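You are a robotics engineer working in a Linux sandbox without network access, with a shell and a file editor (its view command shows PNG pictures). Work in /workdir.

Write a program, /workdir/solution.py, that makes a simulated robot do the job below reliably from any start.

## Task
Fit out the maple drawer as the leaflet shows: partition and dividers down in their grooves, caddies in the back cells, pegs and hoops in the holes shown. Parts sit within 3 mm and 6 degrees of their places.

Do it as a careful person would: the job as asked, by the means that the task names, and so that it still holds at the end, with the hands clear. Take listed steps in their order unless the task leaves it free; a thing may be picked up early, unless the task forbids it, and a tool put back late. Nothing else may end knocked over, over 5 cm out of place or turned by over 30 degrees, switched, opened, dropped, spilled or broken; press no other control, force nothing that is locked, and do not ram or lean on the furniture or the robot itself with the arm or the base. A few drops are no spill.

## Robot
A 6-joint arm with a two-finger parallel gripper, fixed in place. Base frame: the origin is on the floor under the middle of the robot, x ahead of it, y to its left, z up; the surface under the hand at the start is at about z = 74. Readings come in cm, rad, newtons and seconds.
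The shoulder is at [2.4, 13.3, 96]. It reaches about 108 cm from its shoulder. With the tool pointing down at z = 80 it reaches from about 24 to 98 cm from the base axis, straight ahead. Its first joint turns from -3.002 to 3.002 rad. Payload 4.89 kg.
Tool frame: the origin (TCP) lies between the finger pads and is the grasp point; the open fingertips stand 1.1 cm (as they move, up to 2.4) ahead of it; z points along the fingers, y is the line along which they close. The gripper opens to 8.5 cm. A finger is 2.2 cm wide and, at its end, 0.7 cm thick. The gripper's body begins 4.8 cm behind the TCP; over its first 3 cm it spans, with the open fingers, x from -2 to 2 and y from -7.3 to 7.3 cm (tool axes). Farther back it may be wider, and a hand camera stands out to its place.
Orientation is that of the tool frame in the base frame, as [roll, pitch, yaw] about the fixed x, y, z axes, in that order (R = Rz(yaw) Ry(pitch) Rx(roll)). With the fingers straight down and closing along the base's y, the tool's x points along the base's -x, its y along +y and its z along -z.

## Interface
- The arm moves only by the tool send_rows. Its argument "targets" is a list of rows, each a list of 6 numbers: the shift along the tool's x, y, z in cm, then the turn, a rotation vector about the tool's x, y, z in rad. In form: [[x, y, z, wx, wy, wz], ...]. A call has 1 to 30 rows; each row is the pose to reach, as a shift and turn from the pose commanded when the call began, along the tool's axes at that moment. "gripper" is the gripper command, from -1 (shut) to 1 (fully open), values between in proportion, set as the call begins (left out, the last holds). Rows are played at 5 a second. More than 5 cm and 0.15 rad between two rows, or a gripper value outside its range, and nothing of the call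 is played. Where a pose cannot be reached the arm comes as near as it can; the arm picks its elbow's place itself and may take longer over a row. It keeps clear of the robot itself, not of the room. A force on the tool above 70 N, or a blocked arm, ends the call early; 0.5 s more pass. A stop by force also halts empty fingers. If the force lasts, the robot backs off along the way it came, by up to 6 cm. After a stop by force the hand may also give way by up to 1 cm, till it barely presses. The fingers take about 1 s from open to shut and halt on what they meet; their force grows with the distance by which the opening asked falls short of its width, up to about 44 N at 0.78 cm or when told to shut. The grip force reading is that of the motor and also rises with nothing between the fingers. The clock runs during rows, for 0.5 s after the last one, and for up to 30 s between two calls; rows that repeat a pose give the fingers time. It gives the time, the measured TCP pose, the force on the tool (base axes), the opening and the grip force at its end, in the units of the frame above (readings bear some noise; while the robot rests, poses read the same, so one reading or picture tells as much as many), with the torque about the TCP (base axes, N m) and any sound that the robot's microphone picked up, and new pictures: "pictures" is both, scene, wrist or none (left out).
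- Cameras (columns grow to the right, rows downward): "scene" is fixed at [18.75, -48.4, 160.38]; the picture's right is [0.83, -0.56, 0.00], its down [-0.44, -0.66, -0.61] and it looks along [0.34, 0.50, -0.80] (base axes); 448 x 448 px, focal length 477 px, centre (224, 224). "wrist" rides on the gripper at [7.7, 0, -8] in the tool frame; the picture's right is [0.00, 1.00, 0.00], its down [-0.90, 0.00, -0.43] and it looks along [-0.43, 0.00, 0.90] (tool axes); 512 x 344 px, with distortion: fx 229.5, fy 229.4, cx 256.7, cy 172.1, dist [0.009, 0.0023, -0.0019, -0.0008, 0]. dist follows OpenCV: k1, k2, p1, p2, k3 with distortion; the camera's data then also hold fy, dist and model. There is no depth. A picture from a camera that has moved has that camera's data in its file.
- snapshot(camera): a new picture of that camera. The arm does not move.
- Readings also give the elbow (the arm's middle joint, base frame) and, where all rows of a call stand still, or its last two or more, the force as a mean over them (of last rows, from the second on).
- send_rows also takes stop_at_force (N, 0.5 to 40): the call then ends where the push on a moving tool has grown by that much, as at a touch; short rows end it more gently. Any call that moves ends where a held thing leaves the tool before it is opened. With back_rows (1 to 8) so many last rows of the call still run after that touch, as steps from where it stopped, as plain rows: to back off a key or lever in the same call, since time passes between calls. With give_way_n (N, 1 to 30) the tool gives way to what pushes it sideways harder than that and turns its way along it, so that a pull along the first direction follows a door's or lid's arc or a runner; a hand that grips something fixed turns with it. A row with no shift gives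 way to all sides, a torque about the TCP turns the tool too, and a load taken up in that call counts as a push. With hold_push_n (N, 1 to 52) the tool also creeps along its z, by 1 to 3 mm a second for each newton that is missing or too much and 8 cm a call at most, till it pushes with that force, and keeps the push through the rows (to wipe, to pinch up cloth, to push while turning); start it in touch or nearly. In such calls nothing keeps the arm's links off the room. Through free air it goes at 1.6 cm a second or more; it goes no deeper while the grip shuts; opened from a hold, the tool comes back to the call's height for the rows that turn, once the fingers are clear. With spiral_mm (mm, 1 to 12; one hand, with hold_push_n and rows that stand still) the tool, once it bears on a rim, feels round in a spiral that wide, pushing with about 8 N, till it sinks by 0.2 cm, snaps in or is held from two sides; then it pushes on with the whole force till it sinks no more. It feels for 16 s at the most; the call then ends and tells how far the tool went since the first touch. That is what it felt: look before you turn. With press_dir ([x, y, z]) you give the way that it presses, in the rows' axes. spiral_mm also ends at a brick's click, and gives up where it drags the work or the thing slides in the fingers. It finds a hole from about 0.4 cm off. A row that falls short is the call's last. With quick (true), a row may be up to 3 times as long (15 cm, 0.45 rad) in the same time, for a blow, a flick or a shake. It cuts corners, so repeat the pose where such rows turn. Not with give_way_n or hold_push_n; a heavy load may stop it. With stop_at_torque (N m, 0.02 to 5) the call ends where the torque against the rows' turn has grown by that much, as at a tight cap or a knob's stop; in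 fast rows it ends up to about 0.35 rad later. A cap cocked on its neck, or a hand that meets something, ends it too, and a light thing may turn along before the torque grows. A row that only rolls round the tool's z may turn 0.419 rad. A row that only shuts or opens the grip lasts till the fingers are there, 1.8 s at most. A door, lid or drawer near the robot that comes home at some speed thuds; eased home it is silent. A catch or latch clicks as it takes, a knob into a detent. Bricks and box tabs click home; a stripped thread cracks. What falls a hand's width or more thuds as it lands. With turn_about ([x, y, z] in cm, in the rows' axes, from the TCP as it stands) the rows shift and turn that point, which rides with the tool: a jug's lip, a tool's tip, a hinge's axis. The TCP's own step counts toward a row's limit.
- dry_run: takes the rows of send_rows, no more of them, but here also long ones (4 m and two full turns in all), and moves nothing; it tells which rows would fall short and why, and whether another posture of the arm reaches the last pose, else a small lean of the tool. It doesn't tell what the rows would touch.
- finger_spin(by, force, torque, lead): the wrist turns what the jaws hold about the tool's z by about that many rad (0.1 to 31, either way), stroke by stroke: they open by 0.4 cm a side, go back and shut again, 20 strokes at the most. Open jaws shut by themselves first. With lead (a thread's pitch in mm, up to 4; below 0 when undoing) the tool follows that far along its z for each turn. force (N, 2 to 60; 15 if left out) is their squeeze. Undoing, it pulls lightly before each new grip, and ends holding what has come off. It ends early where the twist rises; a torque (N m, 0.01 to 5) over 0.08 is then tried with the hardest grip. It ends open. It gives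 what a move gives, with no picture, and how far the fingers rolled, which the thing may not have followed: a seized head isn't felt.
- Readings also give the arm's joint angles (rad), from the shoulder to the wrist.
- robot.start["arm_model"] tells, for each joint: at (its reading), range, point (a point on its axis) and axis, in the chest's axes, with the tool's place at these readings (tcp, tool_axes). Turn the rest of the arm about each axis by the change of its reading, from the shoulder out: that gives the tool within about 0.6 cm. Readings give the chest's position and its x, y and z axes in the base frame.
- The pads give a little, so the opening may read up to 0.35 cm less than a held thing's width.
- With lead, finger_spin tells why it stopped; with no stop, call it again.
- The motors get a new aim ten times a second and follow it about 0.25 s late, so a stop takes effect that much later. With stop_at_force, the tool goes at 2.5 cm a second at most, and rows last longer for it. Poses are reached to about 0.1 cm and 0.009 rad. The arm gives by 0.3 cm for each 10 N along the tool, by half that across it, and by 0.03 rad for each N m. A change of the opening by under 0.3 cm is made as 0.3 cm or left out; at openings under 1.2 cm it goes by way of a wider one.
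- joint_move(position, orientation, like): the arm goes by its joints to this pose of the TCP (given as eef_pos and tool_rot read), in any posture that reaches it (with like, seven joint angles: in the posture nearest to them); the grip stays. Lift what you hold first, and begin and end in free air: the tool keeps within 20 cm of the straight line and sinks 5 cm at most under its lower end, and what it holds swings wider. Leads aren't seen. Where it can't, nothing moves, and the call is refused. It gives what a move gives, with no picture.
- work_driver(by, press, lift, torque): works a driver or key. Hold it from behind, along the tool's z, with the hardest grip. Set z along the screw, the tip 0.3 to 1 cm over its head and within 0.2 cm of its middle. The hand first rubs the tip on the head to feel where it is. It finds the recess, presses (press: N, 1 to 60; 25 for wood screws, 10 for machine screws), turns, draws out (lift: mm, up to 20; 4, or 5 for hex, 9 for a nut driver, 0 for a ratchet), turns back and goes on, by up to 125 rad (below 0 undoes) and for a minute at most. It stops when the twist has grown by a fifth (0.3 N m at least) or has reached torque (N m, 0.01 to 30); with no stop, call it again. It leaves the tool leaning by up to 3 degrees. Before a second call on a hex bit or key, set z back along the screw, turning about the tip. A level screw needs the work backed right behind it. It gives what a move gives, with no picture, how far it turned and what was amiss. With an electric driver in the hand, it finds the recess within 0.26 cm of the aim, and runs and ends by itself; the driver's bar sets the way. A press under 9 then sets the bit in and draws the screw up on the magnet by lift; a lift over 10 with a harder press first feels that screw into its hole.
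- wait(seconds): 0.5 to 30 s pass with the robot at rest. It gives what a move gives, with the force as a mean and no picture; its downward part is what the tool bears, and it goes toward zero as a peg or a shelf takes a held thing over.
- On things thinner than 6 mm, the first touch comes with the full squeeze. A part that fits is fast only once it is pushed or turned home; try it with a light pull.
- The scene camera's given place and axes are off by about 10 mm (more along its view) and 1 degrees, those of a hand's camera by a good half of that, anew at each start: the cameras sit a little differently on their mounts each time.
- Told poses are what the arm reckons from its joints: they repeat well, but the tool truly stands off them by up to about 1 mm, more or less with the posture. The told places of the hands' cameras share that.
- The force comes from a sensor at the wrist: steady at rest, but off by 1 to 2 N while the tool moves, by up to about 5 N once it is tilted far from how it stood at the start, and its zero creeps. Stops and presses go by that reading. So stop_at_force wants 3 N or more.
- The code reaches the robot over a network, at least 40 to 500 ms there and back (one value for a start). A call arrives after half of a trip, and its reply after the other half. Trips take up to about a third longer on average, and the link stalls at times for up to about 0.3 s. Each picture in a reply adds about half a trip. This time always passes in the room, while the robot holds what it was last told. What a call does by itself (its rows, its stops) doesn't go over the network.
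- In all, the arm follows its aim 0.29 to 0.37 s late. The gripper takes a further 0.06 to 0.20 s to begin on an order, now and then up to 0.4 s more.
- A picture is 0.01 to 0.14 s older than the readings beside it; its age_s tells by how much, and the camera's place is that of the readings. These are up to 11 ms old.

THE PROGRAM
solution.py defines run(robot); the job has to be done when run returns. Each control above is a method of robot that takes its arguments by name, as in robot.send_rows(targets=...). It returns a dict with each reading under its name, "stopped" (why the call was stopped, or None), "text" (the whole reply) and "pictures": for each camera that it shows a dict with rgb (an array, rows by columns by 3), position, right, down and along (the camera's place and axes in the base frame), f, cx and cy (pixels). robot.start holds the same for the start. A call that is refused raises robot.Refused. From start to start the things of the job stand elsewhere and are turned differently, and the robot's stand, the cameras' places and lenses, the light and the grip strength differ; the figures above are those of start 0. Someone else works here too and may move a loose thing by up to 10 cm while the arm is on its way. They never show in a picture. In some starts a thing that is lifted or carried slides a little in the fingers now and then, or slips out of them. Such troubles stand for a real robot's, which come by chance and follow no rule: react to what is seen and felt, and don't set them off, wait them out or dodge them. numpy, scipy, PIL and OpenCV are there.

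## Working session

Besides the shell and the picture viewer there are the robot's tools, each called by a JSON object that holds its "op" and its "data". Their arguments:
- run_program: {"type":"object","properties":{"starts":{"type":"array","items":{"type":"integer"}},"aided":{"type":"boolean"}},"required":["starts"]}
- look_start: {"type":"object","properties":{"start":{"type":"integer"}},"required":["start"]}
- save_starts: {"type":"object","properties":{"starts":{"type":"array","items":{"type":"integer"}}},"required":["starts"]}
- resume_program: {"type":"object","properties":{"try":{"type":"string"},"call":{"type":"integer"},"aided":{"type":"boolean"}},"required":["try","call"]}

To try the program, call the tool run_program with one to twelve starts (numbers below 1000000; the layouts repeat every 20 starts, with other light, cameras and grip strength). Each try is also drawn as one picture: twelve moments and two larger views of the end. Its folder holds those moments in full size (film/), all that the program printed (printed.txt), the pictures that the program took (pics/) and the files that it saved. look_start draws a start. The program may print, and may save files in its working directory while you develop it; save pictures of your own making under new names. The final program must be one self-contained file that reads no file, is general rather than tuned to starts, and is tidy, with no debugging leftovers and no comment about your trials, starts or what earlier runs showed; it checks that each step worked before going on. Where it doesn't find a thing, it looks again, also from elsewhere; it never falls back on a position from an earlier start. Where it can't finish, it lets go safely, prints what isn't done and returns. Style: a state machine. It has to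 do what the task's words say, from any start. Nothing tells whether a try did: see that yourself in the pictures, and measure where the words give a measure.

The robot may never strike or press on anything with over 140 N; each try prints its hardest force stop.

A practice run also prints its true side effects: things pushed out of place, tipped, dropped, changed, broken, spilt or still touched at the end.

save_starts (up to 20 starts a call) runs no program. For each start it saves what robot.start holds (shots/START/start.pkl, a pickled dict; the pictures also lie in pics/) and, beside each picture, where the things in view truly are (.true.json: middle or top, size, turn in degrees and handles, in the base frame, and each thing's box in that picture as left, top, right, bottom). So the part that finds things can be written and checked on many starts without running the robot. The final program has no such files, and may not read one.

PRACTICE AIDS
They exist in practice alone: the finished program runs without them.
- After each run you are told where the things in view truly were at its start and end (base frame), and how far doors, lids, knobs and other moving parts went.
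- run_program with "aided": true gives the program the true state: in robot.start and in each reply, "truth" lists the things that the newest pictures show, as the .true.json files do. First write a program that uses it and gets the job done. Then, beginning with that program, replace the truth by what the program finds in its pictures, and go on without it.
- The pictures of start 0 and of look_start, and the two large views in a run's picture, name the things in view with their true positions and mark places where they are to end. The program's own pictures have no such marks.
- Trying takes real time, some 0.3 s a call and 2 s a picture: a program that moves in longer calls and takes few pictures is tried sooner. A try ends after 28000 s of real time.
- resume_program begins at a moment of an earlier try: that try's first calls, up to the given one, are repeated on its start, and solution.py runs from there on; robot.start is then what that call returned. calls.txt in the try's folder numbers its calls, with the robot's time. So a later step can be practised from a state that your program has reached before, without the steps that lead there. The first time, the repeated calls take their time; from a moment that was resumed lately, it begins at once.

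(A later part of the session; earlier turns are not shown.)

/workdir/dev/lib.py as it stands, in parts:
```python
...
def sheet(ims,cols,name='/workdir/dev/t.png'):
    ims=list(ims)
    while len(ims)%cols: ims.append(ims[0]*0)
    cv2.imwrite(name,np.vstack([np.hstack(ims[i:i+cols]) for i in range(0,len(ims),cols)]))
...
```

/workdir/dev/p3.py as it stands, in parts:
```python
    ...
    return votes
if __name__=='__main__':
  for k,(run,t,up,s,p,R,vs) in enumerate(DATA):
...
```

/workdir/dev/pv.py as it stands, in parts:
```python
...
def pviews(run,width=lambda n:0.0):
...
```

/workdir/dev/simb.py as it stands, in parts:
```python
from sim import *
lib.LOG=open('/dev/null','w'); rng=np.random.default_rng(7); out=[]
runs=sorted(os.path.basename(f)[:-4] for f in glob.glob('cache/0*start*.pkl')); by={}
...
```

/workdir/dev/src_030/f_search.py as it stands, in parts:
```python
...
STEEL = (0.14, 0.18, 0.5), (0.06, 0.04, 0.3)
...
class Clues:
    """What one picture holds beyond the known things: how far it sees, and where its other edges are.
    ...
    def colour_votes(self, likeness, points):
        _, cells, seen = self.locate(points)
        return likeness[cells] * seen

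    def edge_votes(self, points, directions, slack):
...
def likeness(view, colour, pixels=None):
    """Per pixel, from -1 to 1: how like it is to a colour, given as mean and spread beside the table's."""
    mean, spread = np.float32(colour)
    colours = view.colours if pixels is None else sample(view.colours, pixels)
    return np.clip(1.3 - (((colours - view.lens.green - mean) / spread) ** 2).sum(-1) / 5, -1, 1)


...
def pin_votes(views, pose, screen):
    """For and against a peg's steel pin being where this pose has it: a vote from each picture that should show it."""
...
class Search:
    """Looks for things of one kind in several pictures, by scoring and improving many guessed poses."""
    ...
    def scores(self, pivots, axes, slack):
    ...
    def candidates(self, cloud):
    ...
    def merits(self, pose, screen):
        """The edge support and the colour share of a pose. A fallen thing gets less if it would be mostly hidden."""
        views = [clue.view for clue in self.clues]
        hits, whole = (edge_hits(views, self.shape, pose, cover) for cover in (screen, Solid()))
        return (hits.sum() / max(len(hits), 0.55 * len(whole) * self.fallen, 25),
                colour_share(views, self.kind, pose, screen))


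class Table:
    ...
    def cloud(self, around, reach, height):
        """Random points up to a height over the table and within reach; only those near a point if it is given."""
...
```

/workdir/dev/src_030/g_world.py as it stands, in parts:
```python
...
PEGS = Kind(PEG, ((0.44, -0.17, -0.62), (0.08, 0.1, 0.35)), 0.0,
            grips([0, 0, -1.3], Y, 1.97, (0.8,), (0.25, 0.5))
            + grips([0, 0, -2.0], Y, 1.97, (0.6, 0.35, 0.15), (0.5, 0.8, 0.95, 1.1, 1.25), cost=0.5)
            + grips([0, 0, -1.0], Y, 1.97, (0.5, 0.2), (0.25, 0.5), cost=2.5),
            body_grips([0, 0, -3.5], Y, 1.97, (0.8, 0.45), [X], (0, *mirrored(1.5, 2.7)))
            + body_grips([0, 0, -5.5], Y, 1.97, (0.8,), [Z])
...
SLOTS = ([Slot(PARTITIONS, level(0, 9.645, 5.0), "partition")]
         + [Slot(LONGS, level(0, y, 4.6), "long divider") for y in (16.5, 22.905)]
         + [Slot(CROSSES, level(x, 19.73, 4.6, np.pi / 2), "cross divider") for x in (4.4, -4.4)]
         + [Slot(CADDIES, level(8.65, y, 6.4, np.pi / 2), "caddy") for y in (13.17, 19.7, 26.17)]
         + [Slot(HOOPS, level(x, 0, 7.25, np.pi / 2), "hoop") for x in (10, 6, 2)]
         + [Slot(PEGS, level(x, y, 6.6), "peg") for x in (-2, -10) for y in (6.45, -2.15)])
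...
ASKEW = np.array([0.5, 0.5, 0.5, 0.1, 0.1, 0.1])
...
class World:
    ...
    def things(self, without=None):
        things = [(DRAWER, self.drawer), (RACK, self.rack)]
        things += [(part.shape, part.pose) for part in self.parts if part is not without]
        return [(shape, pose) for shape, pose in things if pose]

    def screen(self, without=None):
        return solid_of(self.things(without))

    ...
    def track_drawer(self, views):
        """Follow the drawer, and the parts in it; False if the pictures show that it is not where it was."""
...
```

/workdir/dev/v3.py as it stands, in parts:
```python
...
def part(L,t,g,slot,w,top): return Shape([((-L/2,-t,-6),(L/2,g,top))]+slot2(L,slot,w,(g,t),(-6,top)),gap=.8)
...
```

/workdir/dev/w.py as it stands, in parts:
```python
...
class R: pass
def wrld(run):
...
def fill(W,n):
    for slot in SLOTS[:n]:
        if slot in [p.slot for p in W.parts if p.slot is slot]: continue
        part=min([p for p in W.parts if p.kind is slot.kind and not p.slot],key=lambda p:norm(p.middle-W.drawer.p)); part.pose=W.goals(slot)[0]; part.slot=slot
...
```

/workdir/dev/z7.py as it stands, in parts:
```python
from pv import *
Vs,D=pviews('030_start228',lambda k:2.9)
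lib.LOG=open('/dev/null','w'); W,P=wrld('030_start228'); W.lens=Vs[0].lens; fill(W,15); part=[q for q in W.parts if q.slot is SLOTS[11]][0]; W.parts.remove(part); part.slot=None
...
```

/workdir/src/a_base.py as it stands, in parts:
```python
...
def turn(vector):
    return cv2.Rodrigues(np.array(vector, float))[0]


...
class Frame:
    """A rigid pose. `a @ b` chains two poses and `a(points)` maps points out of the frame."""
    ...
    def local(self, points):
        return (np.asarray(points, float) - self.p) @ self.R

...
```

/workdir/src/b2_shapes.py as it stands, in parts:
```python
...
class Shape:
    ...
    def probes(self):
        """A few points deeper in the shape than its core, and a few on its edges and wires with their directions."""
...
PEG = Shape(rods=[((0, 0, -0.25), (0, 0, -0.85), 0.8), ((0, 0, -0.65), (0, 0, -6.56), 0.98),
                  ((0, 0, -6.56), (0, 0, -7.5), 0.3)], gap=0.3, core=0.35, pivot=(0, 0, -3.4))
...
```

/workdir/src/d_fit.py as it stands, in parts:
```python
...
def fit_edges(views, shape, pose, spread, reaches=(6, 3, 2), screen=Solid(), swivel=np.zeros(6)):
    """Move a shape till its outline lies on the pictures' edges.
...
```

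```bash
cd /workdir/dev; export OMP_NUM_THREADS=1 OPENBLAS_NUM_THREADS=1; cat > z8.py <<'E'
from pv import *
def case228():
    Vs,D=pviews('030_start228',lambda k:2.9)
    lib.LOG=open('/dev/null','w'); W,P=wrld('030_start228'); W.lens=Vs[0].lens; fill(W,15); part=[q for q in W.parts if q.slot is SLOTS[11]][0]; W.parts.remove(part); part.slot=None
    W.track_drawer(Vs[103:107]); D=W.drawer; lib.LOG=sys.stdout
    true=D@Frame([2.6,8.0,1.0],turn([0,np.pi/2,0]))@Frame(-PEG.middle); lib.TRUTH[('peg',tuple(true(PEG.middle)))]=0
    return Vs,W,D,fit_edges(Vs[102:116],PEG,true,ASKEW,(5,3,2),W.screen())
if __name__=='__main__':
  Vs,W,D,true=case228()
  for vs in (Vs[107:111],Vs[111:116]):
    S=Search([Clues(v,W.things(),W.table) for v in vs],PEGS,True)
    print('true score',[round(float(S.scores(true(PEG.pivot)[None],true.R[None],s)[0]),2) for s in (1.3,.7,.2)])
    for c,n in zip(S.clues,S.news):
        inner=np.float32(true(PEG.probes[0])); print('  col %.2f edge %.2f'%(c.colour_votes(n,inner).mean(),2*c.edge_votes(np.float32(true(PEG.probes[1])),np.float32(PEG.probes[2]@true.R.T),.2).mean()),'pin %.2f'%pin_votes([c.view],true,W.screen()))
    for p in S.candidates(W.table.cloud(D([-2,6.45,3]),112,16)):
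        print(D.local(p(PEG.middle)),p.R[:,2],'%.2f'%S.scores(p(PEG.pivot)[None],p.R[None],.2)[0],np.round(S.merits(p,W.screen()),2))
  ims=[]
  for v in Vs[111:116]+[Vs[107]]:
    l=likeness(v,STEEL); im=v.rgb[:,:,::-1].copy(); im[l>0.3]=(0,0,255); im[likeness(v,PEGS.colour)>0.3,1]=255; ims.append(im)
  sheet(ims,3)
E
python z8.py; cat rb0.txt rb1.txt | grep -c .; grep -h BAD rb0.txt rb1.txt | cut -c1-220
```

```text
true score [2.03, 1.14, 0.15]
  col 0.28 edge -0.12 pin -0.34
  col 0.05 edge -0.25 pin -0.09
  col 0.19 edge -0.09 pin 0.69
  col 0.17 edge -0.07 pin 0.00
[-9.04 14.69  1.49] [0.85 0.4  0.35] 1.88 [0.16 0.85]
[-0.71 23.75  3.89] [-0.04  0.79 -0.62] 1.64 [0.12 0.83]
[ 1.47 12.33  0.09] [ 0.25 -0.8   0.54] 1.53 [0.13 0.83]
[ 0.06 12.01  0.61] [ 0.09 -0.85  0.51] 1.49 [0.1  0.74]
[-9.04 13.42  3.01] [ 1.   -0.02  0.07] 1.18 [0.14 0.77]
[-11.33  12.17   2.21] [-0.41 -0.86  0.29] 1.16 [0.14 0.86]
[ 0.05 11.71  1.04] [ 0.12 -0.99  0.04] 1.15 [0.12 0.74]
[-7.57 11.82  2.56] [ 0.12 -0.99  0.08] 1.15 [0.08 0.71]
[-1.41 18.27  2.63] [ 0.05  0.98 -0.18] 1.15 [0.08 0.79]
[-9.33 12.91  4.77] [0.19 0.92 0.34] 1.14 [0.08 0.89]
[-1.01 10.08  2.45] [ 0.26  0.91 -0.33] 1.13 [0.11 0.65]
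[-0.15 21.17  3.28] [0.88 0.39 0.29] 1.12 [0.16 0.89]
true score [4.09, 2.79, 1.0]
  col 0.24 edge 0.07 pin 0.69
  col 0.19 edge -0.06 pin 0.78
  col 0.35 edge 0.17 pin 0.36
  col 0.27 edge -0.30 pin 0.93
  col 0.19 edge -0.13 pin 0.78
[ 1.33 12.42 -0.12] [ 0.16 -0.92  0.35] 1.73 [0.09 0.82]
[-5.61 13.03  5.43] [0.91 0.1  0.4 ] 1.62 [0.13 0.67]
[-9.09 14.81  1.65] [0.71 0.5  0.5 ] 1.60 [0.1  0.84]
[-9.66  6.76  6.82] [ 0.06 -0.98 -0.18] 1.58 [0.16 0.76]
[-0.   11.5   3.72] [ 0.15 -0.99  0.05] 1.57 [0.13 0.8 ]
[ 1.85 11.4   5.28] [-0.07  0.96 -0.27] 1.56 [0.07 0.79]
[-0.4  14.56  2.77] [0.9  0.36 0.25] 1.56 [0.12 0.89]
[-0.82 10.78  3.76] [ 0.11  0.95 -0.28] 1.41 [0.11 0.63]
[-0.18 10.98  1.55] [ 0.05 -0.97  0.26] 1.33 [0.14 0.68]
[-8.9  14.13  3.16] [0.95 0.29 0.15] 1.33 [0.12 0.8 ]
[-2.15 17.77  0.95] [-0.06  0.93 -0.35] 1.32 [0.13 0.85]
[-0.51 17.58  1.5 ] [-0.08  0.89 -0.45] 1.25 [0.09 0.81]
17
```

View /workdir/dev/t.png

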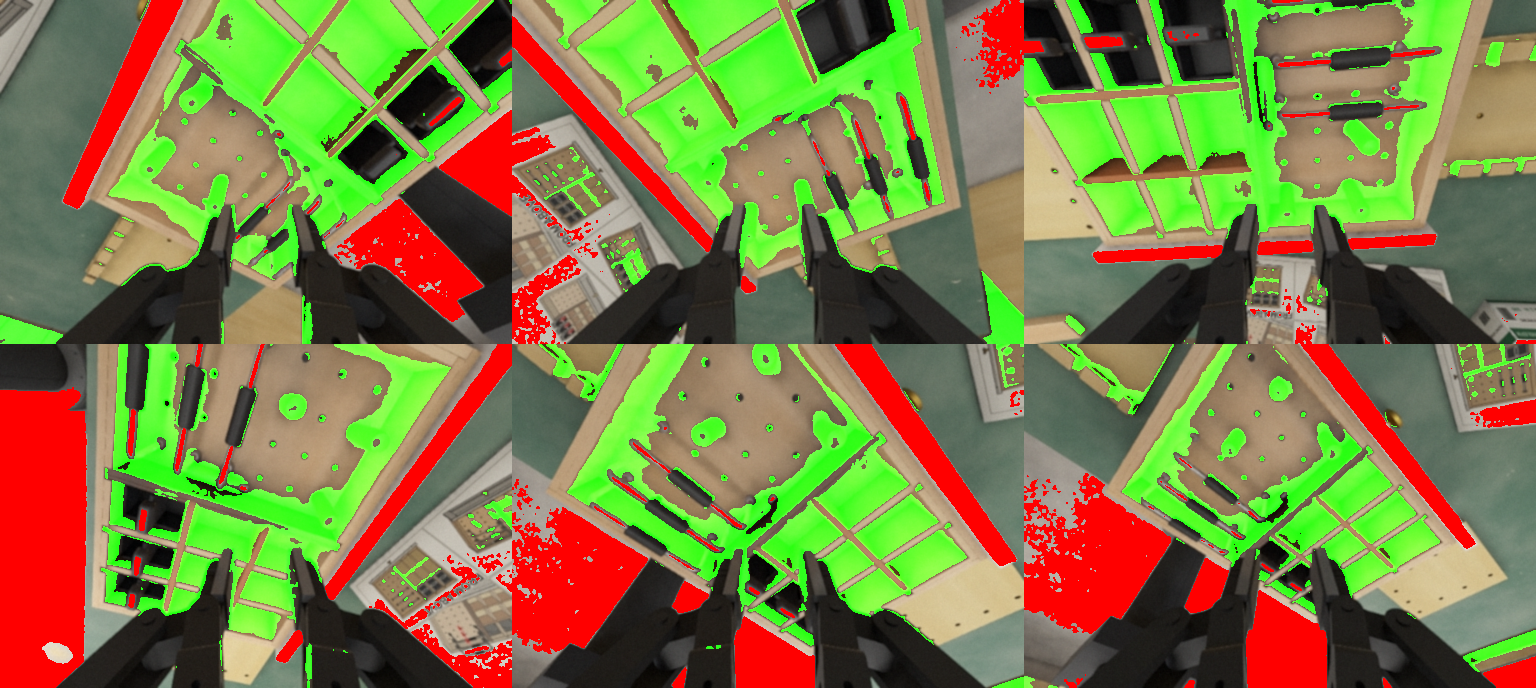

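```bash
cd /workdir && md5sum solution.py dev/final_030.py && diff -r src dev/src_030; grep -c . dev/rb0.txt dev/rb1.txt; grep BAD dev/rb0.txt dev/rb1.txt; wc -l src/*.py; ls dev
```

```text
469996bb4db1bf1076baad912765622e  solution.py
469996bb4db1bf1076baad912765622e  dev/final_030.py
diff -r src/h_plan.py dev/src_030/h_plan.py
246,247c246,247
<         for lengths, eighths in itertools.product(((6, 9.5, 13), (4.5, 3, 1.8)), ((0, 4), (2, 6, 1, 3, 5, 7))):
<             for length, eighth in itertools.product(lengths, eighths):
---
>         for eighths, length in itertools.product(((0, 4), (2, 6, 1, 3, 5, 7)), (6.0, 9.5, 13.0)):
>             for eighth in eighths:
dev/rb0.txt:100
dev/rb1.txt:100
   114 src/a_base.py
   219 src/b2_shapes.py
   122 src/b_arm.py
   119 src/c_camera.py
    75 src/d_fit.py
    82 src/e_drawer.py
   216 src/f_search.py
   479 src/g_world.py
   319 src/h_plan.py
   464 src/i_job.py
  2209 total
a1.py
a2.py
a3.py
a4.py
a5.py
a6.py
a7.py
b1.py
b2.py
b3.py
b4.py
b5.py
b6.py
base.py
base2.py
build.sh
c0.npy
c1.py
c2.py
c3.py
c4.py
cache
cal0.py
cal_007.pkl
cal_008_start28.pkl
cal_008_start29.pkl
cal_008_start30.pkl
cal_008_start31.pkl
cal_008_start32.pkl
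cal_008_start33.pkl
cal_008_start34.pkl
cal_008_start35.pkl
cal_008_start36.pkl
cal_008_start37.pkl
cal_008_start38.pkl
cal_008_start39.pkl
cal_s40.pkl
cal_s41.pkl
cal_s42.pkl
cal_s43.pkl
cal_s44.pkl
cal_s45.pkl
cal_s46.pkl
cal_s47.pkl
cal_s48.pkl
cal_s49.pkl
cal_s50.pkl
cal_s51.pkl
cal_s52.pkl
cal_s53.pkl
cal_s54.pkl
cal_s55.pkl
cal_s56.pkl
cal_s57.pkl
cal_s58.pkl
cal_s59.pkl
col.py
cols.pkl
cs.py
d1.py
d2.py
d3.py
d4.py
d5.py
d6.py
d7.py
d8.py
data.py
devlog.py
drop.py
e.py
e1.py
e2.py
e3.py
e4.py
ed.py
ev.sh
exp1.py
exp2.py
exp3.py
exp4.py
f1.py
f2.py
fake.py
final_030.py
fs.py
g1.py
g2.py
g25.txt
g3.py
gap.py
geo.py
gp.py
held.pkl
k1.txt
kin.py
kinds.py
lg.sh
lib.py
m1.py
m2.py
m3.py
m4.py
m5.py
m6.py
m_a.png
m_b.png
mk.sh
mk1.txt
mk2.txt
mkcases.py
mont.py
o.txt
o1.txt
o2.txt
o3.txt
p1.py
p2.py
p3.py
p4.py
p5.py
pegs.pkl
pegw.pkl
pv.py
q1.py
q2.py
q3.py
r1.txt
r2.txt
rb0.txt
rb1.txt
rec.py
rp.py
s1.py
s2.py
s3.py
set_all.py
set_b.py
set_g.py
set_s.py
set_x.py
show.py
showc.py
sim.py
simb.py
src_013
src_015
src_019
src_020
src_021
src_022
src_023
src_024
src_025
src_026
src_028
src_029
src_030
st1.py
st2.py
st3.py
st4.py
st5.py
st6.py
st7.py
st8.py
st9.py
sum1.py
sv.py
t.png
t1.png
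t1.py
t10.py
t11.py
t12.py
t13.py
t14.py
t15.py
t15a.txt
t15b.txt
t16.py
t17.py
t18.py
t19.py
t2.png
t2.py
t3.png
t3.py
t4.png
t4.py
t5.py
t6.py
t7.py
t8.py
t9.py
tail.py
u1.py
u10.py
u11.py
u12.py
u13.py
u14.py
u2.py
u3.py
u4.py
u5.py
u6.py
u7.py
u8.py
u9.py
v1.py
v10.py
v2.py
v3.py
v4.py
v5.py
v6.py
v7.py
v8.py
v9.py
vw.py
w.py
w_40.pkl
w_41.pkl
w_42.pkl
w_43.pkl
w_44.pkl
w_45.pkl
w_46.pkl
w_47.pkl
w_48.pkl
w_49.pkl
w_a.png
w_b.png
x1.py
z1.py
z2.py
z3.py
z4.py
z5.py
z6.py
z7.py
z8.py
```

```bash
cd /workdir && cat src/f_search.py
```

```text
# ------------------------------------------------------------------------------ finding things

TABLE_COLOUR = (0, 0, 0), (0.05, 0.045, 0.3)
STEEL = (0.14, 0.18, 0.5), (0.06, 0.04, 0.3)
QUARTER_TURNS = [turn(np.pi / 2 * np.array(steps)) for steps in
                 ((0, 0, 0), (1, 0, 0), (-1, 0, 0), (0, 1, 0), (0, -1, 0), (2, 0, 0))]
HALF_TURNS = [np.eye(3)] + [turn(np.pi * axis) for axis in np.eye(3)[::-1]]


class Clues:
    """What one picture holds beyond the known things: how far it sees, and where its other edges are.

    Given the table, it leaves out what lies beyond that, and the leaflet with its figures.
    """

    def __init__(self, view, things, table=None):
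        self.view, self.camera = view, view.camera
        screen, eye = solid_of(things), view.camera.p
        pixels = np.stack(np.meshgrid(*[np.arange(1.5, side, 4) for side in view.size]), -1)
        ends = eye + 100 * view.rays(pixels).reshape(-1, 3)
        depth = 100 * screen.first_hit(eye, ends)
        if table:
            leaflet = solid_of((LEAFLET_AND_FOOT, pose) for shape, pose in things if shape is LEAFLET)
            on_table = table.holds(view.on_plane(pixels, TABLE_Z), 0).ravel()
            depth *= (depth <= 100 * leaflet.first_hit(eye, ends)) & (on_table | (depth < 100))
        self.depth = cv2.resize(depth.reshape(pixels.shape[:2]), view.size, interpolation=cv2.INTER_NEAREST) * view.free
        known = np.zeros_like(view.free)
        for shape, pose in things:
            _, pixels, normals = seen_outline(view, shape, pose, screen)
            for step in range(-4, 5):
                known[self.cells(pixels + step * normals[:, ::-1] * [1, -1])] = 1
        fresh = view.free > cv2.dilate(known, np.ones((3, 3), np.uint8))
        self.edge_gaps = np.array([self.gaps_to_edges(slant, fresh) for slant in np.arange(8) * np.pi / 8])

    def cells(self, pixels):
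        columns, rows = np.moveaxis(np.clip(pixels + 0.5, 0, self.view.size - 1).astype(np.int32), -1, 0)
        return rows, columns

    def gaps_to_edges(self, slant, fresh):
        """Each pixel's distance, in quarter pixels, to an edge that runs at this angle."""
        normal = np.float32([-np.sin(slant), np.cos(slant)])
        crossing, strength = edge_strength(self.view, self.view.slopes, *normal)
        sides = [cv2.warpAffine(crossing, np.c_[np.eye(2), side * normal], self.view.size) for side in (-1, 1)]
        strength = strength * fresh * (crossing >= np.maximum(*sides))
        gaps = [cv2.distanceTransform(np.uint8(strength < least), cv2.DIST_L2, 3) + extra
                for least, extra in ((0.03, 0), (0.012, 1))]
        return np.uint8(np.minimum(4 * np.minimum(*gaps), 255))

    def locate(self, points):
        """The pixels of points, their depths, and whether they would be seen."""
        local = (points - np.float32(self.camera.p)) @ np.float32(self.camera.R)
        depth = np.maximum(local[..., 2], 1)
        pixels = self.view.distort(local[..., :2] / depth[..., None]) * np.float32(self.view.focal)
        cells = self.cells(pixels + np.float32(self.view.centre))
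        return local, cells, (depth > 3) & (depth < self.depth[cells] + 0.3)

    def colour_votes(self, likeness, points):
        _, cells, seen = self.locate(points)
        return likeness[cells] * seen

    def edge_votes(self, points, directions, slack):
        local, cells, seen = self.locate(points)
        way = directions @ np.float32(self.camera.R)
        way = way[..., :2] * local[..., 2:] - local[..., :2] * way[..., 2:]
        sector = np.int32(np.arctan2(way[..., 1], way[..., 0]) * (8 / np.pi) + 8.5) % 8
        reach = 4 * (1.2 + slack * self.view.focal[0] / np.maximum(local[..., 2], 3))
        return (np.maximum(1 - self.edge_gaps[(sector, *cells)] / reach, 0) - 0.3) * seen


def likeness(view, colour, pixels=None):
    """Per pixel, from -1 to 1: how like it is to a colour, given as mean and spread beside the table's."""
    mean, spread = np.float32(colour)
    colours = view.colours if pixels is None else sample(view.colours, pixels)
    return np.clip(1.3 - (((colours - view.lens.green - mean) / spread) ** 2).sum(-1) / 5, -1, 1)


def colour_share(views, kind, pose, screen):
    """From -1 to 1: how well the pictures have a kind's colour where a thing of that kind would be."""
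    points, votes = pose(kind.shape.probes[0]), []
    for view in views:
        pixels = view.project(points)
        seen = view.shows(pixels) & (screen.first_hit(view.camera.p, points) >= 1)
        votes += list(likeness(view, kind.colour, pixels[seen & (view.camera.local(points)[:, 2] > 3)]))
    return sum(votes) / max(len(votes), 1)


def pin_votes(views, pose, screen):
    """For and against a peg's steel pin being where this pose has it: a vote from each picture that should show it."""
    screen, pin, votes = screen + PEG.solid.placed(pose), pose([0, 0, -7.15]), 0.0
    patch = list(itertools.product(np.linspace(-0.4, 0.4, 5), repeat=2))
    for view in views:
        front = pin + 0.55 * unit(view.camera.p - pin)
        pixels = view.project(front + patch @ view.camera.R.T[:2])
        clear = view.shows(pixels).all() and screen.first_hit(view.camera.p, front[None])[0] >= 1
        if clear and 3 < view.camera.local(pin)[2] < 45:
            votes += likeness(view, STEEL, pixels).max()
    return votes


def reversed_peg(views, pose, screen):
    """Whether the pictures show a peg's pin at the end where this pose has its head."""
    return pin_votes(views, pose @ PEG.turned(HALF_TURNS[2]), screen) > max(pin_votes(views, pose, screen), 0) + 0.9


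class Search:
    """Looks for things of one kind in several pictures, by scoring and improving many guessed poses."""

    def __init__(self, clues, kind, fallen=False):
        self.clues, self.kind, self.shape, self.fallen = clues, kind, kind.shape, fallen
        likes = [np.float16(likeness(clue.view, kind.colour)) for clue in clues]
        self.news = [np.where((clue.depth < 100) & (like > 0), 0.5 * like, like) for clue, like in zip(clues, likes)]
        inner, edge, self.directions = map(np.float32, self.shape.probes)
        self.inner, self.edge = inner - np.float32(self.shape.pivot), edge - np.float32(self.shape.pivot)

    def scores(self, pivots, axes, slack):
        total = np.zeros(len(pivots))
        for batch in np.array_split(np.arange(len(pivots)), 1 + len(pivots) // 3000):
            back, place = np.float32(axes[batch]).transpose(0, 2, 1), np.float32(pivots[batch, None])
            inner, edge, directions = self.inner @ back + place, self.edge @ back + place, self.directions @ back
            total[batch] = np.minimum(edge[..., 2].min(1) - TABLE_Z + slack, 0)
            for clue, colour in zip(self.clues, self.news):
                votes = clue.colour_votes(colour, inner)
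                near = votes.any(1)
                total[batch[near]] += (votes[near].mean(1, dtype=float)
                                       + 2 * clue.edge_votes(edge[near], directions[near], slack).mean(1))
        return total

    def guesses(self, cloud, count):
        """Poses that put the shape on those points of the cloud where the pictures agree on its colour."""
        votes = sum(clue.colour_votes(colour, cloud) for clue, colour in zip(self.clues, self.news))
        chance = np.clip(np.float64(votes) - 0.5, 1e-3, 2) ** 2
        seeds = cloud[RANDOM.choice(len(cloud), count, p=chance / chance.sum())]
        stances = np.array(QUARTER_TURNS if self.fallen else [axes for axes, _ in self.kind.stances])
        stance = RANDOM.integers(len(stances), size=count)
        tilts = RANDOM.normal(size=(count, 3)) * RANDOM.choice([0.03, 0.2, 0.6], (count, 1)) * self.fallen
        axes = (Rotation.from_rotvec(RANDOM.uniform(-np.pi, np.pi, (count, 1)) * UP)
                * Rotation.from_rotvec(tilts)).as_matrix() @ stances[stance]
        pivots = seeds - np.einsum("nij,nj->ni", axes, RANDOM.choice(self.inner, count))
        if not self.fallen:
            pivots[:, 2] = np.array([TABLE_Z + rise + self.shape.lying(turned)(self.shape.pivot)[2]
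                                      for turned, rise in self.kind.stances])[stance]
        return pivots, axes

    def improved(self, pivots, axes, slack, brood=12):
        """Each pose, or the best of some slightly different ones."""
        steps = RANDOM.normal(size=(len(pivots), brood, 6)) * slack * (np.arange(brood) / brood)[:, None]
        steps[..., 3:] /= self.shape.radii if self.fallen else max(self.shape.size) / 3
        steps *= 1 if self.fallen else [1, 1, 0, 0, 0, 1]
        turns = Rotation.from_rotvec(steps[..., 3:].reshape(-1, 3)).as_matrix().reshape(-1, brood, 3, 3)
        pivots, axes = pivots[:, None] + steps[..., :3], axes[:, None] @ turns if self.fallen else turns @ axes[:, None]
        scores = self.scores(pivots.reshape(-1, 3), axes.reshape(-1, 3, 3), slack).reshape(-1, brood)
        best = np.arange(len(scores)), scores.argmax(1)
        return pivots[best], axes[best], scores[best]

    def distinct(self, pivots, axes, scores, count):
        """The best poses that differ from each other."""
        spans, kept = axes.transpose(0, 2, 1) * self.shape.size[:, None] / 2, []
        for index in np.argsort(-scores)[:20 * count]:
            swings = np.minimum(norm(spans[kept] - spans[index]), norm(spans[kept] + spans[index])).max(1)
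            if len(kept) < count and np.maximum(norm(pivots[kept] - pivots[index]), swings).min(initial=99) > 1.4:
                kept.append(index)
        return pivots[kept], axes[kept]

    def candidates(self, cloud):
        pivots, axes = self.guesses(np.float32(cloud), 30000 if self.fallen else 14000)
        pivots, axes = self.distinct(pivots, axes, self.scores(pivots, axes, 1.3), 200)
        for slack, count in ((1.3, 150), (1.0, 100), (0.7, 60), (0.5, 30), (0.3, 20), (0.2, 12)):
            for _ in range(4 if self.fallen else 2):
                pivots, axes, scores = self.improved(pivots, axes, slack)
            pivots, axes = self.distinct(pivots, axes, scores, count)
        return [Frame(pivot - turned @ self.shape.pivot, turned) for pivot, turned in zip(pivots, axes)]

    def merits(self, pose, screen):
        """The edge support and the colour share of a pose. A fallen thing gets less if it would be mostly hidden."""
        views = [clue.view for clue in self.clues]
        hits, whole = (edge_hits(views, self.shape, pose, cover) for cover in (screen, Solid()))
        return (hits.sum() / max(len(hits), 0.55 * len(whole) * self.fallen, 25),
                colour_share(views, self.kind, pose, screen))


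class Table:
    """The green table top, as a grid of points."""

    def __init__(self, views):
        self.points = np.stack(np.meshgrid(np.arange(0.0, 140), np.arange(-90.0, 90), [TABLE_Z]), -1)[:, :, 0]
        votes = 0
        for view in views:
            pixels = view.project(self.points)
            votes = votes + likeness(view, TABLE_COLOUR, pixels) * view.shows(pixels)
        self.top = ndimage.binary_opening(votes > 0.7, np.ones((4, 4)))
        self.low, self.high = self.points[self.top, :2].min(0), self.points[self.top, :2].max(0)

    def holds(self, points, margin=3):
        """Whether points are over the table; the margin allows for parts of it that glare or are hidden."""
        return ((points[..., :2] > self.low - margin) & (points[..., :2] < self.high + margin)).all(-1)

    def cloud(self, around, reach, height):
        """Random points up to a height over the table and within reach; only those near a point if it is given."""
        low, high = self.low, self.high
        if around is not None:
            low, high = around[:2] - 20, around[:2] + 20
        points = RANDOM.uniform((*low, TABLE_Z + 0.3), (*high, TABLE_Z + height), (10000 * height, 3))
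        inside = self.holds(points) & (norm(points[:, :2]) < reach)
        return points[inside] if inside.any() else points

    def add(self, things):
        """Count as top what these things hide of it. What is left out then is its edge and things of no concern."""
        skin = np.concatenate([pose(shape.skin)[:, :2] for shape, pose in things])
        hidden = cKDTree(skin).query(self.points[..., :2])[0] < 4
        self.top = ndimage.binary_closing(self.top | hidden, iterations=3) & self.holds(self.points, 0)

    def room(self, points):
        """How far the top reaches around each point."""
        return sample(np.float32(ndimage.distance_transform_edt(self.top)), points[:, :2] - self.points[0, 0, :2])
```

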